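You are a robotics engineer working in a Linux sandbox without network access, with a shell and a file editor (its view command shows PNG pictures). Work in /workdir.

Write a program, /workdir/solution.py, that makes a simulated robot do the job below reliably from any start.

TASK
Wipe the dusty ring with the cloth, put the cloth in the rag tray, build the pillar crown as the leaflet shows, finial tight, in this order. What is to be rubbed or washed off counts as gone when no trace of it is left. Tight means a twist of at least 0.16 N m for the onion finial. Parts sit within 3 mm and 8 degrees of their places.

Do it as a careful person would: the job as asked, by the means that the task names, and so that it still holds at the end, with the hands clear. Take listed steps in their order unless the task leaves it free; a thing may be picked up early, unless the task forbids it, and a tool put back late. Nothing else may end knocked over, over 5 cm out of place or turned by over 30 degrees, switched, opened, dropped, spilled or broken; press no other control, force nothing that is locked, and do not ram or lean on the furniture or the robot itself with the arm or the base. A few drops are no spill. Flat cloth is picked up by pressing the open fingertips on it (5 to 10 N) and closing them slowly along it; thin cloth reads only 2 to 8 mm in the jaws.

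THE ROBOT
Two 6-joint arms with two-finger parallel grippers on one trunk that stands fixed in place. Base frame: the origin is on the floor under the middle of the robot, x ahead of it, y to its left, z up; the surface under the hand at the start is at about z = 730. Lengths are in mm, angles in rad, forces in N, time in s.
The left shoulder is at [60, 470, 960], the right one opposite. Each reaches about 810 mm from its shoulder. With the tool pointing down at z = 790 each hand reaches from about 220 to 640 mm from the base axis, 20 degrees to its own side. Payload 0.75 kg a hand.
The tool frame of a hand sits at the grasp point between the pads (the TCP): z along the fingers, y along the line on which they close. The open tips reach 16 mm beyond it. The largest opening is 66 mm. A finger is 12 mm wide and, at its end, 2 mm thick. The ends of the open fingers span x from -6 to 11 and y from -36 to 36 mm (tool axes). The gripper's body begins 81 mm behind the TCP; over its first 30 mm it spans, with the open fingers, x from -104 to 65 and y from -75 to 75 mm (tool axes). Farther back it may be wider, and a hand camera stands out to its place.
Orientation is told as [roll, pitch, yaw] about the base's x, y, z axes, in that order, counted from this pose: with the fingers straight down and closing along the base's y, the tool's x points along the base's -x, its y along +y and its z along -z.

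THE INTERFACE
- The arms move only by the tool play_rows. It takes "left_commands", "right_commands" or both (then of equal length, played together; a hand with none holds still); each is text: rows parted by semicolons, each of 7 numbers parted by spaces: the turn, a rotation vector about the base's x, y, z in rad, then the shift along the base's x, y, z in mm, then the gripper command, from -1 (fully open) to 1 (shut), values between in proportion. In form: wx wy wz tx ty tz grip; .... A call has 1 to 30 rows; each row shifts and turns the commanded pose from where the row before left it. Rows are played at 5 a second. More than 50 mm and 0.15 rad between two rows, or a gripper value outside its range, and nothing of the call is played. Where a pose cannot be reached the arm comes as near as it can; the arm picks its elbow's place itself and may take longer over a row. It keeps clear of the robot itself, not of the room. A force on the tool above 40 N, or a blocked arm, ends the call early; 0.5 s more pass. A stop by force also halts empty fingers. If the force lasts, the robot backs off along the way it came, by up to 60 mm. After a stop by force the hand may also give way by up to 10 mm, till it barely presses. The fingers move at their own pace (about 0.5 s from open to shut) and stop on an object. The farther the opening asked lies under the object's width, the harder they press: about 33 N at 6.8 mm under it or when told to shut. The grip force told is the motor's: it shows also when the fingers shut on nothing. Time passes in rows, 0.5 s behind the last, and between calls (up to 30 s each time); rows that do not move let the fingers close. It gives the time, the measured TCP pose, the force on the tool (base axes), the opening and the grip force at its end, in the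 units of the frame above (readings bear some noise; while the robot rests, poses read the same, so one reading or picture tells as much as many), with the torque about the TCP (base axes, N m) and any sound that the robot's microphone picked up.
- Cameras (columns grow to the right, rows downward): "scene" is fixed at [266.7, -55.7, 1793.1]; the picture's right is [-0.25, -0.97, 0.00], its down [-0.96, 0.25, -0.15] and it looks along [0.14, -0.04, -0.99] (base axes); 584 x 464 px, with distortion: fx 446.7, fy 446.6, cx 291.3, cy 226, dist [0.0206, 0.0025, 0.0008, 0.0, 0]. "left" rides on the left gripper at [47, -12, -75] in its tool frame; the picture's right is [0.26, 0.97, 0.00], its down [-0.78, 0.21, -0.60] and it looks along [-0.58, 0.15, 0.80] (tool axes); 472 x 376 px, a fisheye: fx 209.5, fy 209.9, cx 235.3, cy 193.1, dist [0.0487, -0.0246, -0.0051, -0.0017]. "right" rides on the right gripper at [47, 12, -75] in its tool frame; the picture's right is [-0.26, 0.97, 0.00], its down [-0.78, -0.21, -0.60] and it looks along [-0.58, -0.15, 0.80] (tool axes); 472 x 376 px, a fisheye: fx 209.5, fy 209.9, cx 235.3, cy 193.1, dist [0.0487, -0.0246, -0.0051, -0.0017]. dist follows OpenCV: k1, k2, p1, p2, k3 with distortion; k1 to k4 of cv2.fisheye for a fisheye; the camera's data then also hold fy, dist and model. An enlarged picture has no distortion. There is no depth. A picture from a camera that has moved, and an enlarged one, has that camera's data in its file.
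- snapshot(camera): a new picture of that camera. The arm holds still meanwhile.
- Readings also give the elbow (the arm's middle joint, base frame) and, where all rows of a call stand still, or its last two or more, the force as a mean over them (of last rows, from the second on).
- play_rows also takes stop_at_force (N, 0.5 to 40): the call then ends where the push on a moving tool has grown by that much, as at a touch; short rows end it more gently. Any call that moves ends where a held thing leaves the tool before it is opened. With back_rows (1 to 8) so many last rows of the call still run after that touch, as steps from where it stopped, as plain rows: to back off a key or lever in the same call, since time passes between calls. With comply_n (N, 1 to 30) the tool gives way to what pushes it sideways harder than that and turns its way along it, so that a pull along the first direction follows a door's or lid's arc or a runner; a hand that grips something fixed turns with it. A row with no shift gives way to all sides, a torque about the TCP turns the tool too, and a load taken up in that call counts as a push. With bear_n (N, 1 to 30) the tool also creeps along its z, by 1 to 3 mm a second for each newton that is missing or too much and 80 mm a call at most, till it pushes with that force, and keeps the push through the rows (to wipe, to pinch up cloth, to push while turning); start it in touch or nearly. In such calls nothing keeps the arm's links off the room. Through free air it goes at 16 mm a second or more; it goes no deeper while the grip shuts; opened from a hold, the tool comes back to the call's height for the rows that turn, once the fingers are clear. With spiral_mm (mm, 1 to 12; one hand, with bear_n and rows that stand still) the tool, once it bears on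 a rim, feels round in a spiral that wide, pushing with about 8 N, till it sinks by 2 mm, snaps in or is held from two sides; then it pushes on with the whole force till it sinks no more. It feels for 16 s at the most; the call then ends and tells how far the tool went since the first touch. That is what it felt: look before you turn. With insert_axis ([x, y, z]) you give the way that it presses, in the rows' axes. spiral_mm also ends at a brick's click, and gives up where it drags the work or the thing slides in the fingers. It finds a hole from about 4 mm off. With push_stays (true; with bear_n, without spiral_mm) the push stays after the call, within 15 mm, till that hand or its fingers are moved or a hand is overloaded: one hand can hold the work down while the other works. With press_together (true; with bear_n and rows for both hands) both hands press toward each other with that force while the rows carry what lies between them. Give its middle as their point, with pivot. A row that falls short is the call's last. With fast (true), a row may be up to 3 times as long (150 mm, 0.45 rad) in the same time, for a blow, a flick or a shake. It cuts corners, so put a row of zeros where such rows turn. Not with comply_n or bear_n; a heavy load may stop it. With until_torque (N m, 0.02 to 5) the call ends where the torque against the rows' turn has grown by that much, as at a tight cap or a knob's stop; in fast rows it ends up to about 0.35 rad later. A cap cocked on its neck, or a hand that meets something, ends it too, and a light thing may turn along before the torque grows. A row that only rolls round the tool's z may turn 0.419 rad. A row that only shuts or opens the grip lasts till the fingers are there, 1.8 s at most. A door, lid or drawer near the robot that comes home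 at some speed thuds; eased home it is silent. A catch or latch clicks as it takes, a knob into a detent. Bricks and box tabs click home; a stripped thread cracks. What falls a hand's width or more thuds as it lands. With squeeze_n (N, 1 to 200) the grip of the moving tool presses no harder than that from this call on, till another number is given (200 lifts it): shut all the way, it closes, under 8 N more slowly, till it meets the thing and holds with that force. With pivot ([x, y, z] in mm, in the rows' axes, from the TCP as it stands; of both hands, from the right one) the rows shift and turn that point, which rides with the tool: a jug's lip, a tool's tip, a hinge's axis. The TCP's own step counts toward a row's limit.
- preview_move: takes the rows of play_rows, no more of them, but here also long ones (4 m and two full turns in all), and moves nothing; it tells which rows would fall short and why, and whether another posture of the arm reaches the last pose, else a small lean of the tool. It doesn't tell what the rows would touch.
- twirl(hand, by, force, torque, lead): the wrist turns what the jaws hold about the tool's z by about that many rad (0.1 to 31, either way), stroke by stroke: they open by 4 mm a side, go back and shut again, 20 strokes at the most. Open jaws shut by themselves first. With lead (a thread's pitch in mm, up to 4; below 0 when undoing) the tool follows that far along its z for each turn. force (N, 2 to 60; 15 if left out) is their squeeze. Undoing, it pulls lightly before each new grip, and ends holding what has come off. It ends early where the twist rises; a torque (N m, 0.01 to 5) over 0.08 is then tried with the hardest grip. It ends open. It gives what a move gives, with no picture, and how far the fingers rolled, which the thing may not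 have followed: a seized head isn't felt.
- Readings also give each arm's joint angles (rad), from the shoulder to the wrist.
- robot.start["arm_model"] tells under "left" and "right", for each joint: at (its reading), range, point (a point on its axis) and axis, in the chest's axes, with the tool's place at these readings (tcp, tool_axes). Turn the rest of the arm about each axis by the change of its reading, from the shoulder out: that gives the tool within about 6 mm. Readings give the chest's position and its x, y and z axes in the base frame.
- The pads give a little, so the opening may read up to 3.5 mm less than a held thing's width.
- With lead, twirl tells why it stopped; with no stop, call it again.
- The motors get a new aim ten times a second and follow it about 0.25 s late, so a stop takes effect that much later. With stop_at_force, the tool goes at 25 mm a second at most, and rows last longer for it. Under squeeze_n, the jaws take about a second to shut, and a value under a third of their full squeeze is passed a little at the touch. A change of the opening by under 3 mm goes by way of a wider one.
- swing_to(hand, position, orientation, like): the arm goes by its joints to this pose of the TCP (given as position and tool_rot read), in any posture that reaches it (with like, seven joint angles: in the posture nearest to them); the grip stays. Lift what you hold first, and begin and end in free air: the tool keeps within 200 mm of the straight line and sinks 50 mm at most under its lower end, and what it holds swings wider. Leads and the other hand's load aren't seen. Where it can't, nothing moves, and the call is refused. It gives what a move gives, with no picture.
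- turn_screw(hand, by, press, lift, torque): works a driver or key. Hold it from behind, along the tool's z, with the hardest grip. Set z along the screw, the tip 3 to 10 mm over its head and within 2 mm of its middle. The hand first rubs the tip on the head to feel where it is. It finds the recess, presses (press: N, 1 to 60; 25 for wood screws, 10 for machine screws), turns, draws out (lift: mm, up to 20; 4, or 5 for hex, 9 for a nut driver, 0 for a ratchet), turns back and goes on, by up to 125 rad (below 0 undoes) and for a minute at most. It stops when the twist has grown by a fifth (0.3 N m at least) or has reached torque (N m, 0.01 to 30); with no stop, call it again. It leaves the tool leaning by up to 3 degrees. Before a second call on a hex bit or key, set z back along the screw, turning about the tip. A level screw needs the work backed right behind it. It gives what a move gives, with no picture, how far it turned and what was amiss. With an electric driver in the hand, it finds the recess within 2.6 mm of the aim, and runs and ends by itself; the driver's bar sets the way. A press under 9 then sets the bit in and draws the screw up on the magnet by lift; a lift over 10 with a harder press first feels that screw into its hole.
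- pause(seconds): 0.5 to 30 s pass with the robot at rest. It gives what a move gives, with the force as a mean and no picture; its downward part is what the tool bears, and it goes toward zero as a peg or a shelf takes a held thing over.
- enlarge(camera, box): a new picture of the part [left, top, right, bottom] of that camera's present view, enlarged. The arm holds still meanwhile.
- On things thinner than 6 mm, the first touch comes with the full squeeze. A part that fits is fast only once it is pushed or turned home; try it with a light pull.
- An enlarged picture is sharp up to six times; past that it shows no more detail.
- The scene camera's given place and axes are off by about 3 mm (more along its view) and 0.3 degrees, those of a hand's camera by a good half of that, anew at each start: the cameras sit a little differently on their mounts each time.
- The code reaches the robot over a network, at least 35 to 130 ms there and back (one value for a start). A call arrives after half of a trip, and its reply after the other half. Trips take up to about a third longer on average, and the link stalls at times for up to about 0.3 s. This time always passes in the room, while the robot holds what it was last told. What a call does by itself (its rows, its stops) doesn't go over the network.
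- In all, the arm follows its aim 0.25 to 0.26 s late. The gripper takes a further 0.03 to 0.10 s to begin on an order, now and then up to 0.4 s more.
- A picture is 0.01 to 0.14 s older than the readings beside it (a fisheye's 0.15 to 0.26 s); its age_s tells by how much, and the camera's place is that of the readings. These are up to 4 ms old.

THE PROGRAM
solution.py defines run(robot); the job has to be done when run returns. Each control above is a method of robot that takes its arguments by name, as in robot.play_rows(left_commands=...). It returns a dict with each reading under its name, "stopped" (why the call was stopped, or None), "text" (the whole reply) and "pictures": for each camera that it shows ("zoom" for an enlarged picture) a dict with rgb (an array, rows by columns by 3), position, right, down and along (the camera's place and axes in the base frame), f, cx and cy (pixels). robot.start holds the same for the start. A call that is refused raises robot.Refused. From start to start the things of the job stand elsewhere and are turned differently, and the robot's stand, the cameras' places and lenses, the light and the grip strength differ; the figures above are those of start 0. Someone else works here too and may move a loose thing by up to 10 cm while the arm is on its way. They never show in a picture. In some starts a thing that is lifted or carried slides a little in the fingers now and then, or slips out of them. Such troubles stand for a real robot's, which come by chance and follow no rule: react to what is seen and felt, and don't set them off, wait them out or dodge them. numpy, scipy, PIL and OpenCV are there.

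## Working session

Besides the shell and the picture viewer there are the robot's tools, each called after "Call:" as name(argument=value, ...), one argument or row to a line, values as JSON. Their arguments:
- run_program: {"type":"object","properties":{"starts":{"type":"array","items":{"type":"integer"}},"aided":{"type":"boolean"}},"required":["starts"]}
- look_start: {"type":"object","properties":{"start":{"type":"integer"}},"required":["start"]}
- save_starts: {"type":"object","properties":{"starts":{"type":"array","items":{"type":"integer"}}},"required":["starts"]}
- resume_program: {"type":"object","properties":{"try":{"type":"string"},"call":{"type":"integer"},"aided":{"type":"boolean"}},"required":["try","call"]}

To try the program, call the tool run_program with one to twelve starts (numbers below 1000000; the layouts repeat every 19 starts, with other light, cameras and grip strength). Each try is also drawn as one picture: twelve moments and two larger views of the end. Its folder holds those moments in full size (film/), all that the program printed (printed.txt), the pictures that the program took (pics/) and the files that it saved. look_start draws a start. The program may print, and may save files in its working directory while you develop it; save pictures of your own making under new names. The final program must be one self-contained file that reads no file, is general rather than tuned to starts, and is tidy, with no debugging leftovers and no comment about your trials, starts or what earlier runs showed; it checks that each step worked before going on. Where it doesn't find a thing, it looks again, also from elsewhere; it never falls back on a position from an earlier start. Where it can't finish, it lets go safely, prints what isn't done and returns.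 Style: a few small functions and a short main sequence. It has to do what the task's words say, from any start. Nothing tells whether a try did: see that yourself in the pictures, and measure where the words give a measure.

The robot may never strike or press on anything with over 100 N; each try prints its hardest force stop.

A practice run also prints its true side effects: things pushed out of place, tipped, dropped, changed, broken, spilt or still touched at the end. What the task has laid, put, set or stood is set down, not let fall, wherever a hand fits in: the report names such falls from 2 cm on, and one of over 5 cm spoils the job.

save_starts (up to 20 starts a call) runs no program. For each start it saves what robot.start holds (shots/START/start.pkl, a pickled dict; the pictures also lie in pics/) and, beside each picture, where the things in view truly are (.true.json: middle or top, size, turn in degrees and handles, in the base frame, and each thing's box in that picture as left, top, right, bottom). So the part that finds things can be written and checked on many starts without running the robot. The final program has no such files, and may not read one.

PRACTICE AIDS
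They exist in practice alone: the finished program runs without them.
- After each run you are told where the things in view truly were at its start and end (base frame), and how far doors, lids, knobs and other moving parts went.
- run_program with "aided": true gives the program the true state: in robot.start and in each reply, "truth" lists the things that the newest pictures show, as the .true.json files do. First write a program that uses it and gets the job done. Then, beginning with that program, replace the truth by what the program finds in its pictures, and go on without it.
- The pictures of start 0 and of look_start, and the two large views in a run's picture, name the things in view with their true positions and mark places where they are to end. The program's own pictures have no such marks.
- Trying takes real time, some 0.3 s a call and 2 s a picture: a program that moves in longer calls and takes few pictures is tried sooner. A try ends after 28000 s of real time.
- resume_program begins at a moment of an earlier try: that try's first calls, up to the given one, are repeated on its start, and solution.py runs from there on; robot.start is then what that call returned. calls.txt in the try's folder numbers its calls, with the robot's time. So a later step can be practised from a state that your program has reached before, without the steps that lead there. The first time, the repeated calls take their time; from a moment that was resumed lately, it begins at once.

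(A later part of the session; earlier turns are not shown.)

```bash
cd /workdir; cat src/d_solid.py src/e_survey.py
```

```text
# ---------------------------------------------------------------- turned parts

Sighting = namedtuple('Sighting', 'score quality pose')


class Solid:
    """A turned body, given by its half section as (radius, height) corners, counter-clockwise."""

    def __init__(self, section, crease=0.5):
        self.section, self.crease = np.array(section, float), crease
        self.radius, self.height = self.section.max(0)
        self.inside = np.zeros((int(self.height * 5) + 12, int(self.radius * 5) + 12), np.uint8)
        cv2.fillPoly(self.inside, [np.rint(self.section * 5 + [0, 5]).astype(np.int32)], 1)
        self.hull = np.array([heading(a) * self.radius + UP * z for a in range(0, 360, 30) for z in (0, self.height)])
        self.bore = min(z for r, z in section if r < 14)  # the height at which its hole begins

    def upside_down(self):
        return Solid((self.section * [1, -1] + [0, self.height])[::-1], self.crease)

    def profile(self):
        """The corners of the outer side, from the bottom up."""
        heights = self.section[:, 1]
        first, last = (np.argmax(self.section[:, 0] * (heights == z)) for z in (0, self.height))
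        return np.roll(self.section, -first, 0)[:(last - first) % len(heights) + 1]

    def outline(self, eye):
        """Points and tangents of the rims and the silhouette seen from eye, in the body's own axes."""
        start, side = self.section, np.roll(self.section, -1, 0) - self.section
        normal = unit(side)[:, ::-1] * [1, -1]
        # A face at the angle a from the eye's side looks toward the eye where swing * cos(a) + bias > 0.
        swing = normal[:, 0] * norm(eye[:2])
        bias = normal[:, 1] * eye[2] - (normal * start).sum(1)
        curves = []
        for i, (r, z) in enumerate(start):
            a = np.linspace(-np.pi, np.pi, int(r * 2.2), endpoint=False)
            if normal[i] @ normal[i - 1] > self.crease:
                a = a[(swing[i] * np.cos(a) + bias[i]) * (swing[i - 1] * np.cos(a) + bias[i - 1]) < 0]
            curves += [(r, z, b, 0, 0, 1, *unit(normal[i] + normal[i - 1])) for b in a]
            if abs(bias[i]) < abs(swing[i]) and r + side[i, 0] / 2 > 1:
                a, count = np.arccos(-bias[i] / swing[i]), int(norm(side[i]) / 2.5 + 0.7)
                curves += [(*(start[i] + side[i] * (k + 0.5) / count), b, *unit(side[i]), 0, *normal[i])
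                           for k in range(count) for b in (a, -a)]
        r, z, a, dr, dz, da, nr, nz = np.array(curves).T
        c, s = np.cos(a + np.arctan2(eye[1], eye[0])), np.sin(a + np.arctan2(eye[1], eye[0]))
        points, tangents = np.c_[r * c, r * s, z], np.c_[dr * c - da * s, dr * s + da * c, dz]
        clear = points + 0.4 * np.c_[nr * c, nr * s, nz]
        rays = clear[:, None] + np.arange(0.6, 65, 0.6)[:, None] * unit(eye - points)[:, None]
        cell = np.clip(np.rint(np.stack([rays[..., 2] + 1, norm(rays[..., :2])], -1) * 5), 0, np.array(self.inside.shape) - 1)
        seen = ~self.inside[cell[..., 0].astype(int), cell[..., 1].astype(int)].any(1)
        return points[seen], tangents[seen]


def arc(radius, height, first, last, count):
    a = np.radians(np.linspace(first, last, count))
    return list(np.round(np.c_[radius * np.cos(a), height + radius * np.sin(a)], 1))


def stepped_ring(a, b, c, sheet=0.7):
    outer = [(a, 0), (a, 12.1), (b, 12.1), (b, 18.2), (c, 18.2), (c, 24), (13.1, 24)]
    return Solid([(a - sheet, 0), *outer, (13.1, 24 - sheet), *np.subtract(outer[-2:0:-1], sheet)])


def mirrored(half, height, crease):
    """A ring with a chamfered bore whose upper half mirrors the lower one."""
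    half = [(13.05, 0.8), (13.85, 0), *half]
    return Solid(half + [(r, height - z) for r, z in half[::-1] if z < height / 2], crease)


WIDE_RING, NARROW_RING = stepped_ring(30.05, 25.6, 21.5), stepped_ring(24.9, 22.5, 19.8)
FLIPPED_RING = NARROW_RING.upside_down()
BAND = mirrored([(17.4, 0), (18.15, 1), (18.35, 2.7), (18.15, 4.3), (17.4, 5.3), (18.15, 6.3), (18.35, 8)], 16, 0.8)
GLOBE = mirrored([*arc(27.45, 22, -53.3, -12.4, 6), (26.3, 18.6), (28.25, 22)], 44, 0.92)
FINIAL = Solid([(0, 0), (26.6, 0), (26.6, 3.1), (13.9, 3.1), (13.9, 12.8), *arc(21.2, 31.6, -54, 46, 9),
                (9, 51), (5.6, 55), (3.7, 59.5), (2, 66), (0, 67)], 0.8)


def evidence(view, points, tangents, shifts):
    """For each shift of the curves: their length on the picture's edges, less a toll on the rest, and their length in sight."""
    u = view.project(points)
    t = unit(view.project(points + 0.1 * tangents) - u)
    rays = unit(points - view.eye) * norm(points.mean(0) - view.eye)
    weight = 1 / np.exp(-(norm(rays[:, None] - rays) / 2.8) ** 2).sum(1)
    at = view.project(points + shifts[:, None])
    seen = view.shows(at)
    at = np.clip(np.rint(at), 0, view.size - 1).astype(int)
    grain = view.grain[at[..., 1], at[..., 0]]
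    agree = grain[..., 0] * (t[:, 1] ** 2 - t[:, 0] ** 2) - grain[..., 1] * 2 * t[:, 0] * t[:, 1]
    return ((agree - 0.3) * seen) @ weight, seen @ weight


def grid(reach, step, *directions):
    ticks = np.arange(-reach, reach + 0.01, step)
    return np.stack(np.meshgrid(*[ticks] * len(directions)), -1).reshape(-1, len(directions)) @ np.array(directions)


def posed_outline(solid, pose, eye):
    p, R = pose
    points, tangents = solid.outline((eye - p) @ R)
    return p + points @ R.T, tangents @ R.T


def refine(view, solid, pose, spread, frame, reaches=(4, 3, 2, 2)):
    """Fit a solid's pose; spread holds the expected shifts and turns along the axes of frame."""
    def moved(x):
        return pose[0] + frame @ x[:3], turn(frame @ x[3:]) @ pose[1]

    def outline(x, view):
        p, R = moved(x)
        return solid.outline((view.eye - p) @ R)

    def pixels(x, view, points):
        p, R = moved(x)
        return view.project(p + points @ R.T)

    pose = moved(match([view], outline, pixels, spread, reaches)[0])
    score, length = evidence(view, *posed_outline(solid, pose, view.eye), np.zeros((1, 3)))
    return Sighting(score[0], score[0] / (length[0] + 5), pose)


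def locate(view, solid, guesses, shifts, spread, frame=np.eye(3), tries=3):
    """Search round the guessed poses, refine the best places and return the best Sighting."""
    found = []
    for p, R in guesses:
        scores = evidence(view, *posed_outline(solid, (p, R), view.eye), shifts)[0]
        for _ in range(tries):
            best = shifts[scores.argmax()]
            found.append((scores.max(), (p + best, R)))
            scores[norm(shifts - best) < 3] = -np.inf
    found.sort(key=lambda f: -f[0])
    return max((refine(view, solid, pose, spread, frame) for _, pose in found[:tries]), key=lambda f: f.score)


# ---------------------------------------------------------------- the bench and what is on it

PARK = np.array([-0.7, -0.3, 2.0, 0, 1.4, 0])
LOOKOUTS = np.array([[0.15, -0.4, 2.28, 0.86, 0.74, 1.74], [0.59, -0.22, 2.06, 0.0, 1.13, 0.24],
                     [0.23, 0.42, 1.43, 0.91, 1.7, -0.19], [0.69, 0.36, 1.26, 0.0, 1.49, -2.1],
                     [1.3, 0.38, 1.42, -1.09, 1.3, -1.07]])
CELL = 2.5
MAP = np.stack(np.meshgrid(np.arange(120, 800, CELL), np.arange(-700, 700, CELL), [0.0], indexing='ij'), -1)[:, :, 0]
Block = namedtuple('Block', 'centre size yaw radius top')


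def gap_to(block, points):
    """Level distance of points from a rounded block, negative inside."""
    d = np.abs(((points - block.centre) @ turn(UP * block.yaw))[..., :2]) - np.array(block.size) / 2
    return norm(np.maximum(d, 0)) + np.minimum(d.max(-1), 0) - block.radius


def box_corners(block, bottom):
    flat = corners(level(block.centre), np.add(block.size, 2 * block.radius), block.yaw)
    return np.vstack([flat + UP * bottom, flat + UP * block.top])


class Part:
    """A piece of the crown. Its pose is in the base frame, or in the tool frame of its holder."""

    def __init__(self, name, solid, pinch):
        self.name, self.solid, self.pinch = name, solid, pinch
        self.pose = self.holder = None
        self.fitted = False

    def fills(self, width):
        """Whether fingers that stand this far apart can be holding it."""
        girth = 2 * np.interp(self.pinch, *self.solid.profile().T[::-1])
        return girth - 8 < width < 2 * self.solid.radius + 3

    def block(self):
        p, R = self.pose
        lean = norm(R[:2, 2])
        top = max(p[2], p[2] + R[2, 2] * self.solid.height) + lean * self.solid.radius
        return Block(p + R[:, 2] * self.solid.height / 2, (0, 0), 0, self.solid.radius + lean * self.solid.height / 2, top)


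class Bench:
    """The robot's arms and all that it knows of the table."""

    def __init__(self, robot):
        self.robot = robot
        self.left, self.right = self.arms = Arm(robot, 'left'), Arm(robot, 'right')
        self.rings = [Part('dusty ring', WIDE_RING, 10), Part('first band', BAND, 10), Part('globe', GLOBE, 22),
                      Part('second band', BAND, 10), Part('bright ring', NARROW_RING, 10)]
        self.finial = Part('finial', FINIAL, 31)
        self.parts = self.rings + [self.finial]
        self.board = self.tray = self.plate = self.cloth = self.cloth_holder = self.scene_pose = None
        self.wiped = self.cloth_taken = self.stowed = False

    def loose(self):
        return [part for part in self.parts if not part.fitted and not part.holder]

    def load(self, arm):
        """Points round what a hand holds, in its tool axes."""
        cloth = [cuboid((-85, 85), (-35, 35), (0, 70))] * (self.cloth_holder is arm)
        return cloth + [place_points(part.pose, part.solid.hull) for part in self.parts if part.holder is arm]

    def stack_height(self):
        return COLLAR + sum(part.solid.height for part in self.rings if part.fitted)

    def column(self):
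        """The pillar, and what sits on it."""
        blocks, top = [Block(self.plate.centre, (0, 0), 0, 12.5, BOARD + STUD_TOP)], BOARD + COLLAR
        for part in self.parts:
            if part.fitted:
                top += part.solid.height
                blocks.append(blocks[0]._replace(radius=part.solid.radius, top=top))
        return blocks

    def stack(self, bare=False):
        """The pillar with the rings on it, or only its bare length, as one solid whose heights count from the board."""
        section, z = [], COLLAR
        for part in self.rings:
            if part.fitted:
                section += [(r, z + h) for r, h in part.solid.profile()]
                z += part.solid.height
        z = min(z, PILLAR_TOP - 2.5)
        section = [] if bare else [(r, h) for r, h in section if h <= z or r > 20]
        section += [(12.5, z), (12.5, PILLAR_TOP - 2.1), (10.4, PILLAR_TOP), (3.9, PILLAR_TOP), (3.9, STUD_TOP - 1.5), (2.9, STUD_TOP)]
        return Solid([(0, section[0][1]), *section, (0, STUD_TOP)], 0.8)

    def move_plate(self, place):
        self.plate = self.plate._replace(centre=level(place))

    def zoom(self, views, place, radius):
        place = level(place, BOARD + 15)
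        view = min(views, key=lambda v: norm(level(v.eye - place)) + 1000 * (not v.shows(v.project(place))))
        return view.enlarge(self.robot, place + grid(radius - 5, radius - 5, EX, EY))


def overhead(views, z):
    """The map of the table in the colours of the nearest view that shows each place at height z; black if none does."""
    colours, nearest = np.zeros(MAP.shape), np.full(MAP.shape[:2], np.inf)
    for view in views:
        u, distance = view.project(MAP + UP * z), norm(MAP - level(view.eye))
        better = view.shows(u) & (distance < nearest)
        colours[better], nearest[better] = sample(view.smooth, u[better]) * 300 / view.exposure(), distance[better]
    return colours


def tint(colours, a, b):
    return (colours[..., a] - colours[..., b]) / (colours.sum(-1) + 40)


def disc(diameter):
    return cv2.getStructuringElement(cv2.MORPH_ELLIPSE, (int(diameter / CELL) | 1,) * 2)


def best_cover(votes, size, yaws, top):
    """The mean vote under the best placed rectangle of that size on the map, and the rectangle."""
    around, found = grid(norm(size) // (2 * CELL) * CELL, CELL, EY, EX), []
    for yaw in np.radians(yaws):
        inside = np.float32(gap_to(Block(np.zeros(3), size, yaw, 0, top), around) < 0).reshape(int(len(around) ** 0.5), -1)
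        cover = cv2.filter2D(np.float32(votes), -1, inside / inside.sum(), borderType=cv2.BORDER_CONSTANT)
        cover = cv2.GaussianBlur(cover, (0, 0), 2)
        found.append((cover.max(), Block(MAP.reshape(-1, 3)[cover.argmax()], size, yaw, 0, top)))
    return max(found, key=lambda f: f[0])


def find_board(bench, scene):
    """Fit the board's outline; its known size also corrects the scene camera's pose."""
    colours = overhead([scene], BOARD)
    rough = best_cover(1.0 * (tint(colours, 1, 0) > 0.015) - (tint(colours, 0, 1) > 0.04), BOARD_SIZE, range(70, 111, 2), BOARD)[1]

    def camera(x):
        return scene.eye + x[3:6], turn(x[6:]) @ scene.axes

    def pixels(x, view, points):
        return view.project(level(rough.centre + x[:3], BOARD) + points @ turn(UP * (rough.yaw + x[2])).T, camera(x))

    x, share = match([scene], lambda x, view: polygon(corners(np.zeros(3), BOARD_SIZE, 0), 60), pixels,
                     [20, 20, 0.05, 1, 1, 4, 0.003, 0.003, 0.001], [12, 8, 4, 2, 2], View.board_edges)
    if share > 0.25:
        bench.board = Block(level(rough.centre + x[:3]), BOARD_SIZE, rough.yaw + x[2], 0, BOARD)
        bench.scene_pose = camera(x)


def find_tray(bench, views):
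    share, tray = best_cover(tint(overhead(views, BOARD + 20), 1, 2) > 0.14, TRAY_SIZE, range(0, 90, 2), BOARD + 25)
    return tray if share > 0.6 else None


def find_cloth(bench, views):
    colours = overhead(views, TABLE + 15)
    outside = gap_to(bench.board, MAP)
    near = (outside > 0) & (outside < 350) & (np.abs(MAP[..., 0] - bench.board.centre[0]) < BOARD_SIZE[1] / 2 + 20)
    wood = np.median(colours[near & (colours.sum(-1) > 150) & (outside < 200)], 0)
    pale = np.uint8(near & (colours[..., 2] > 1.3 * wood[2]) & (colours[..., 0] > 0.9 * wood[0]))
    pale = cv2.morphologyEx(cv2.morphologyEx(pale, cv2.MORPH_CLOSE, disc(25)), cv2.MORPH_OPEN, disc(30))
    labels = cv2.connectedComponents(pale)[1]
    patch = MAP[labels == 1 + np.bincount(labels.ravel(), minlength=2)[1:].argmax()]
    if len(patch) * CELL ** 2 < 8000:
        return None
    _, size, degrees = cv2.minAreaRect(np.float32(patch[:, :2]))
    return Block(patch.mean(0), size, np.radians(degrees), 0, TABLE + 40)


def find_plate(bench, views):
    colours = overhead(views, BOARD + 10)
    grey = (tint(colours, 1, 0) < 0.015) & (tint(colours, 0, 2) < 0.11) & (colours.sum(-1) > 0) & (gap_to(bench.board, MAP) < 0)
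    rough = best_cover(grey, PLATE_SIZE, range(0, 90, 10), BOARD + 10)[1].centre
    view, shifts = bench.zoom(views, rough, 115), grid(30, 1.5, EX, EY)

    def rim(yaw):
        return polygon(corners(level(rough, BOARD + 9), np.subtract(PLATE_SIZE, 2), yaw), 16)

    pillar = posed_outline(bench.stack(), upright(rough), view.eye)
    yaws = np.radians(np.arange(0, 90, 2))
    scores = np.array([evidence(view, *rim(yaw), shifts)[0] for yaw in yaws]) + evidence(view, *pillar, shifts)[0]
    yaw, shift = np.unravel_index(scores.argmax(), scores.shape)
    return Block(rough + shifts[shift], PLATE_SIZE, yaws[yaw], 0, BOARD + 10) if scores.max() > 12 else None


def odd_spots(bench, views, count):
    """Places on and beside the board that have neither its colour nor the table's."""
    colours = overhead(views, BOARD + 15)
    outside, warmth = gap_to(bench.board, MAP), tint(colours, 0, 2)
    near = (colours.sum(-1) > 0) & (outside < 130) & (np.abs(MAP[..., 0] - bench.board.centre[0]) < BOARD_SIZE[1] / 2 - 4)
    wooden = np.abs(warmth - np.median(warmth[near & (outside > 20)])) < 0.06
    odd, spots = near & (tint(colours, 1, 0) < 0.015) & ~(wooden & (outside > -12)), []
    while len(spots) < count:
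        cover = cv2.GaussianBlur(cv2.filter2D(np.float32(odd), -1, np.float32(disc(42)) / disc(42).sum()), (0, 0), 3)
        if cover.max() < 0.16:
            break
        spots.append(MAP.reshape(-1, 3)[cover.argmax()])
        odd &= norm(MAP - spots[-1]) > 46
    return spots


def rest_poses(bench, solid, place):
    """The ways in which a part may stand near a place: on the board, on the table, or tilted over the edge."""
    outside = gap_to(bench.board, place)
    poses = [(level(place, z), np.eye(3)) for z, fits in ((BOARD, outside < 15), (TABLE, outside > 5)) if fits]
    if -15 < outside < 45:
        outward = unit(np.array([gap_to(bench.board, place + d) - outside for d in np.eye(3)]))
        poses += [(level(place, TABLE + solid.radius * np.sin(a)), turn(np.cross(UP, outward) * a)) for a in (0.28, 0.42)]
    return poses


def finish_of(view, pose):
    """What the part at a pose seems to be covered with: brass, dust or bare steel."""
    colours = sample(view.smooth, view.project(place_points(pose, np.array([heading(a) * 16 + UP * 18 for a in range(0, 360, 15)]))))
    if np.median(tint(colours, 0, 2)) > 0.17:
        return 'brass'
    return 'dust' if np.median(colours.sum(1)) > 1.35 * view.exposure() else 'steel'


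def find_parts(bench, views, parts):
    """Tell parts apart by fitting each one's shape at each odd spot."""
    finishes = {BAND: 'brass', WIDE_RING: 'steel' if bench.wiped else 'dust'}
    sightings, merits = [], []
    for spot in odd_spots(bench, views, len(parts) + 3):
        view = bench.zoom(views, spot, 85)
        fits = {solid: locate(view, solid, rest_poses(bench, solid, spot), grid(24, 1.2, EX, EY), [2, 2, 1, 0.03, 0.03, 0.03], tries=2)
                for solid in {part.solid for part in parts}}
        finish = finish_of(view, max(fits.values(), key=lambda fit: fit.quality).pose)
        sightings.append(fits)
        merits.append([fits[part.solid].quality - 0.12 * (finish != finishes.get(part.solid, 'steel')) for part in parts])
    if merits:
        for i, j in zip(*linear_sum_assignment(np.maximum(merits, 0.2), maximize=True)):
            if merits[i][j] > 0.25:
                parts[j].pose = sightings[i][parts[j].solid].pose


def calibrate(bench, arm):
    """Find the arm's joint offsets and its camera's seat from pictures of the board."""
    readings = {}
    for q in [*LOOKOUTS, overview(arm)]:
        arm.swing(q)
        readings[arm.look()] = arm.q
    arm.swing(PARK)
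    rim = polygon(box_corners(bench.board, BOARD)[:4], 40)
    spread = np.r_[[0.04] * 6, [6.0] * 3, [1.0] * 3, [0.003] * 3, 3.0]
    arm.errors, share = match(list(readings), lambda x, view: rim,
                              lambda x, view, points: view.project(points, arm.camera(readings[view], x)),
                              spread, [40, 30, 20, 10, 5, 3, 2], View.board_edges)
    if share < 0.3:
        raise Trouble('the %s camera does not make out the board' % arm.side)


def overview(arm, x=380, y=170):
    """A posture from which the hand's camera sees its side of the table."""
    return arm.solve(np.array([x, y * arm.sign, 1080]), tool(0, 0))


def past_hand(bench, arm):
    """The hand camera's view without the fingers and what they hold."""
    view = arm.look()
    for points in fingers(arm.width) + bench.load(arm):
        view.hide(place_points(arm.pose(), points), 2)
    return view


def viewpoints(bench):
    """Views of the whole table, from one place after another."""
    for spot in ((380, 170), None, (440, 330), (320, 130)):
        for arm in bench.arms:
            arm.opening = 0
            arm.swing(overview(arm, *spot) if spot else PARK)
        if spot:
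            yield [past_hand(bench, arm) for arm in bench.arms]
        else:
            yield [View(bench.robot.snapshot(camera='scene')['pictures']['scene'], bench.scene_pose)]


def survey(bench):
    """Find everything on the table anew."""
    bench.tray = bench.plate = bench.cloth = None
    for part in bench.loose():
        part.pose = None
    for views in viewpoints(bench):
        bench.tray = bench.tray or find_tray(bench, views)
        bench.plate = bench.plate or find_plate(bench, views)
        bench.cloth = None if bench.cloth_taken else bench.cloth or find_cloth(bench, views)
        if not (bench.tray and bench.plate and (bench.cloth or bench.cloth_taken)):
            continue
        known = [bench.tray._replace(radius=7), bench.plate._replace(radius=3), *bench.column()]
        known += [part.block() for part in bench.loose() if part.pose] + ([bench.cloth._replace(radius=5)] if bench.cloth else [])
        for view in views:
            for block in known:
                view.hide(box_corners(block, BOARD))
        missing = [part for part in bench.loose() if not part.pose]
        if missing:
            find_parts(bench, views, missing)
        if all(part.pose for part in bench.loose()):
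            return
    raise Trouble('not everything on the table is in sight')
```

```bash
cd /workdir; cat src/f_plan.py src/g_handle.py
```

```text
# ---------------------------------------------------------------- finding room for the hands

Stance = namedtuple('Stance', 'cost arm hold rotation')
BUILD_TILTS, ANY_TILTS = (45, 41, 50), (0, 20, 35, 50)


def cost_of(plan):
    return plan[0]


def obstacles(bench, skip=None, pillar=True):
    behind = bench.board.centre + EX * (BOARD_SIZE[1] / 2 + 200)
    leaflet = [Block(behind + EX * back, (400, 2000), 0, 0, top) for back, top in ((25, 800), (45, 900), (75, 1000))]
    trunk = Block(np.zeros(3), (400, 1400), 0, 0, 845)
    parts = [part.block() for part in bench.loose() if part.pose and part is not skip]
    built = [bench.plate, *bench.column()] * pillar
    return [block for block in (trunk, *leaflet, bench.tray, bench.cloth, *built, *parts) if block]


def clearance(blocks, points):
    return min(np.maximum(gap_to(block, points), points[:, 2] - block.top).min() for block in blocks)


def strain(q):
    """How near a posture is to the arm's limits; infinite beyond them."""
    if q is None:
        return np.inf
    span = (UPPER_ARM + FOREARM) * np.cos((q[2] - ELBOW_BEND) / 2)
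    if span > 580 or q[2] > 2.9 or not 0.33 < q[4] < 2.1 or abs(q[3]) > 2.5 or abs(q[5]) > 2.9:
        return np.inf
    return (max(span - 510, 0) / 25) ** 2 + (max(0.65 - q[4], 0) / 0.2) ** 2 + (q[3] / 1.1) ** 2 + (q[5] / 2) ** 2


def ideal_hold(part, tilt):
    """A part's pose in the tool's axes when the fingers lean by tilt against its axis."""
    R = tool(0, tilt).T
    return (PINCH if tilt else UP * 4) - R[:, 2] * part.pinch, R


def opening_for(part):
    return min(2 * part.solid.radius + 18, WIDE_OPEN)


def aim(stance, pose):
    """The tool's pose, turned about as in a stance, with which the held part has that pose."""
    R = align(stance.rotation @ stance.hold[1][:, 2], pose[1][:, 2]) @ stance.rotation
    return pose[0] - R @ stance.hold[0], R


def best_stance(bench, arm, pose, holds, opening, blocks, shift=UP * 50, yaws=range(0, 360, 10), back=0):
    """The easiest way for a hand to be at a part that has this pose, to go on by shift, and to draw back."""
    best, hand = Stance(np.inf, arm, None, None), np.vstack(fingers(opening) + PALM)
    for rank, hold in enumerate(holds):
        for yaw in np.radians(yaws):
            p, R = compose((pose[0], pose[1] @ turn(UP * yaw)), invert(hold))
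            q = arm.solve(p, R)
            cost = 0.3 * rank + max(strain(q), strain(arm.solve(p + shift, R)))
            if cost < best.cost:
                points = arm.body(q, hand)
                room = clearance(blocks, np.vstack([points, points + shift / 2, points + shift - level(R[:, 2]) * back]))
                if room > 5 and clearance([bench.board], points) > 0 and points[:, 2].min() > TABLE:
                    best = min(best, Stance(cost + (max(20 - room, 0) / 6) ** 2, arm, hold, R), key=cost_of)
    return best


def grasp_for(bench, arm, part, tilts, pose=None):
    holds = [ideal_hold(part, tilt) for tilt in tilts]
    return best_stance(bench, arm, pose or part.pose, holds, opening_for(part), obstacles(bench, part))


def travel(bench, arm, goal):
    """Take an arm to a posture, arching over whatever stands between."""
    if goal is None:
        raise Trouble('out of reach of the %s hand' % arm.side)
    blocks = obstacles(bench) + [bench.board._replace(radius=300)]
    hand = np.vstack(fingers(max(arm.opening, arm.width)) + PALM + bench.load(arm))

    def room(path):
        return np.array([clearance(blocks, arm.body(q, hand)) for q in path])

    def shortfall(path):
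        gone = np.cumsum(norm(np.diff([arm.pose(q)[0] for q in [arm.q, *path]], axis=0)))
        ends = room([arm.q, goal]) - 2
        needed = np.minimum(25, np.minimum(ends[0] + 0.2 * gone, ends[1] + 0.2 * (gone[-1] - gone)))
        return max(0, (needed - room(path)).max())

    def route(lift, step=1):
        stops = [arm.q, *(raised(arm, q, lift) for q in (arm.q, goal)), goal]
        return [q for a, b in zip(stops, stops[1:]) if norm(a - b) > 1e-3 for q in arm.joint_path(a, b, step)] or [goal]

    arm.follow(route(min((0, 840, 880, 920, 960, 1000, 1050), key=lambda lift: shortfall(route(lift, 0.4)))))


def raised(arm, q, height):
    """A posture with the tool above its place at q, at least at that height, drawn in where the arm is too short."""
    p, R = arm.pose(q)
    if p[2] >= height:
        return q
    inward = unit(level(arm.shoulder - p))
    postures = [arm.solve(level(p, height) + inward * d, R) for d in (0, 15, 30, 50, -30)]
    return next((found for found in postures if strain(found) < max(strain(q) + 1, 6)), q - np.eye(6)[1] * (height - p[2]) / 500)


def take_turn(bench, arm):
    """Clear the way for one arm by parking the other."""
    for other in bench.arms:
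        if other is not arm and np.abs(other.q - PARK).max() > 0.1:
            travel(bench, other, PARK)

# ---------------------------------------------------------------- picking and placing

def sharpen(robot, view, solid, guesses, spread, frame=np.eye(3), focus=None):
    """Refine the guessed poses in an enlarged picture and return the best."""
    view = view.enlarge(robot, place_points(guesses[0], solid.hull if focus is None else focus))
    return max((refine(view, solid, pose, spread, frame, (10, 7, 5, 3, 3)) for pose in guesses), key=lambda f: f.score).pose


def sight(view, name, solid, pose, reach, lean=0.01):
    """The exact pose of something that is expected within reach of a pose."""
    guesses = [above(pose, dz) for dz in (0, -3, 3)[:1 + 2 * (reach > 5)]]
    found = locate(view, solid, guesses, grid(reach, 0.7, EX, EY), [2, 2, 2, lean, lean, lean])
    if found.quality < 0.2:
        raise Trouble('the %s is not where it was' % name)
    return found.pose


def swung(part, pose, axis, most, step):
    """A pose and its neighbours, turned by up to so many degrees about the line on which the part is pinched."""
    p, R = pose
    pinch = p + R[:, 2] * part.pinch
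    swings = [turn(axis * np.radians(a)) for a in sorted(np.arange(-most, most + 1, step), key=abs)]
    return [(pinch + S @ (p - pinch), S @ R) for S in swings]


def check_hold(part, view):
    """See how a part now sits between the fingers."""
    arm = part.holder
    if not part.fills(arm.width):
        raise Trouble('the %s has slipped out of the fingers' % part.name)
    pose, axes = compose(arm.pose(), part.pose), arm.pose()[1]
    for reach, swing in ((5, 10), (14, 60)):
        shifts = (grid(reach, 1, axes[:, 0], axes[:, 2]) + grid(1, 1, axes[:, 1])[:, None]).reshape(-1, 3)
        found = locate(view, part.solid, swung(part, pose, axes[:, 1], swing, 5), shifts, [2, 1, 2, 0.02, 0.1, 0.02], axes)
        if found.quality > 0.2:
            break
    if found.quality < 0.1:
        raise Trouble('the %s has shifted in the fingers' % part.name)
    pose = sharpen(arm.robot, view, part.solid, swung(part, found.pose, axes[:, 1], 9, 3), [1, 1, 1, 0.015, 0.04, 0.015], axes)
    part.pose = compose(invert(arm.pose()), pose)


def close_on(part, arm, pose):
    """Shut the fingers on a part at a pose, which centres it between them."""
    p, R = compose(invert(arm.pose()), pose)
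    arm.grip(0)
    if not part.fills(arm.width):
        raise Trouble('the fingers did not close on the %s' % part.name)
    part.pose, part.holder = (p - EY * (p + R[:, 2] * part.pinch), R), arm


def pick(bench, part, stance):
    """Look at a part from above, go down round it, close the fingers and lift it."""
    arm, rise = stance.arm, part.solid.height + 22
    take_turn(bench, arm)
    arm.opening = opening_for(part)
    travel(bench, arm, arm.solve(*aim(stance, above(part.pose, rise))))
    lean = 0.01 if part.pose[1][2, 2] > 0.99 else 0.06
    for reach, height in ((16, rise - 12), (4, 0)):
        view = arm.look()
        part.pose = sight(view, part.name, part.solid, part.pose, reach, lean)
        if not height:
            part.pose = sharpen(bench.robot, view, part.solid, [part.pose], [2, 2, 2, lean, lean, lean])
        arm.move(*aim(stance, above(part.pose, height)), step=7)
    close_on(part, arm, part.pose)
    arm.shift(UP * 30)
    check_hold(part, arm.look())


def let_go(part, pose, rise):
    arm = part.holder
    arm.grip(opening_for(part))
    part.pose, part.holder = pose, None
    arm.shift(UP * rise)


def set_down(bench, part, place):
    arm, pose = part.holder, upright(place)
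    stance = best_stance(bench, arm, pose, [part.pose], opening_for(part), obstacles(bench))
    if stance.hold is None:
        raise Trouble('no room to set the %s down' % part.name)
    take_turn(bench, arm)
    travel(bench, arm, arm.solve(*aim(stance, above(pose, 25))))
    check_hold(part, arm.look())
    arm.move(*aim(stance._replace(hold=part.pose), above(pose, 5)), step=6)
    arm.press(3)
    let_go(part, pose, part.solid.height + 25)


def free_places(bench, part, avoid=()):
    """Places on the board with room for a part."""
    places = bench.board.centre + grid(280, 25, EX, EY)
    room = np.min([gap_to(block, places) for block in [*obstacles(bench, part), *avoid]], 0) - part.solid.radius
    return places[(room > 20) & (gap_to(bench.board, places) < -part.solid.radius - 12)]


def best_place(bench, part, grasps, tilt, avoid=()):
    """The best of some grasps, and where to set the part down with it for the left hand to pick it up at this tilt."""
    places = [(grasp_for(bench, bench.left, part, [tilt], upright(place)).cost, place) for place in free_places(bench, part, avoid)]
    best = np.inf, None, None
    for later, place in sorted(places, key=cost_of):
        for grasp in grasps:
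            if later + grasp.cost < best[0]:
                drop = best_stance(bench, grasp.arm, upright(place), [grasp.hold], opening_for(part), obstacles(bench, part))
                best = min(best, (later + grasp.cost + drop.cost, grasp, place), key=cost_of)
    if best[1] is None:
        raise Trouble('no way to bring the %s to the left hand' % part.name)
    return best[1:]


def relay(bench, part, tilt, avoid=()):
    """Carry a part to where the left hand can pick it up at this tilt."""
    grasps = [grasp_for(bench, arm, part, [lean]) for arm in bench.arms for lean in ANY_TILTS]
    grasp, place = best_place(bench, part, grasps, tilt, avoid)
    pick(bench, part, grasp)
    set_down(bench, part, place)


def fetch(bench, part, tilts):
    """Get a part into the left hand, by way of another place if need be."""
    if part.holder:
        return
    if grasp_for(bench, bench.left, part, tilts).cost > 9:
        relay(bench, part, tilts[0])
    stance = grasp_for(bench, bench.left, part, tilts)
    if stance.hold is None:
        raise Trouble('no room to grasp the %s' % part.name)
    pick(bench, part, stance)


def facing(bench, pose, distance, tilt=0):
    """The right hand's pose on the axis of a presented ring, with its fingers across those of the left."""
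    axis = pose[1][:, 2]
    across = unit(np.cross(axis, bench.left.pose()[1][:, 1]))
    R = np.array([np.cross(across, axis), across, axis]).T @ turn(-EY * np.radians(tilt))
    return pose[0] - axis * distance - R @ PINCH, R


def present(bench, ring, tilt=0):
    """Hold a ring up in the left hand, underside toward the right hand; returns its pose as the right hand sees it."""
    left, right = bench.arms
    fetch(bench, ring, BUILD_TILTS)
    postures = [left.solve(np.array([390.0, 0, z]), tool(-100, 90, 150)) for z in (930, 980, 1040)]
    travel(bench, left, max(postures, key=lambda q: min(clearance(obstacles(bench), left.body(q, np.vstack(PALM))), 25)))
    p, R = pose = compose(left.pose(), ring.pose)
    right.opening = WIDE_OPEN
    travel(bench, right, right.solve(*facing(bench, pose, 90, tilt)))
    right.move(*facing(bench, pose, 40, tilt))
    found = locate(right.look(), ring.solid, [(p + R[:, 2] * d, R) for d in (0, -4, 4, -8, 8)],
                   grid(16, 0.8, *R.T[:2]), [3, 3, 3, 0.03, 0.03, 0.03])
    if found.quality < 0.2:
        raise Trouble('the right hand does not see the %s' % ring.name)
    return found.pose


def flip(bench, ring):
    """Turn a ring over by passing it to the right hand, which sets it down."""
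    left, right = bench.arms
    pose = present(bench, ring, 30)
    right.move(*facing(bench, pose, -5, 30), step=6)
    close_on(ring, right, pose)
    ring.pose = compose(ring.pose, (UP * ring.solid.height, turn(EX * np.pi)))
    ring.solid, ring.pinch = FLIPPED_RING, 20
    left.grip(WIDE_OPEN)
    left.shift(-left.pose()[1][:, 2] * 70)
    check_hold(ring, right.look())
    set_down(bench, ring, best_place(bench, ring, [Stance(0, right, ring.pose, None)], BUILD_TILTS[0])[1])
```

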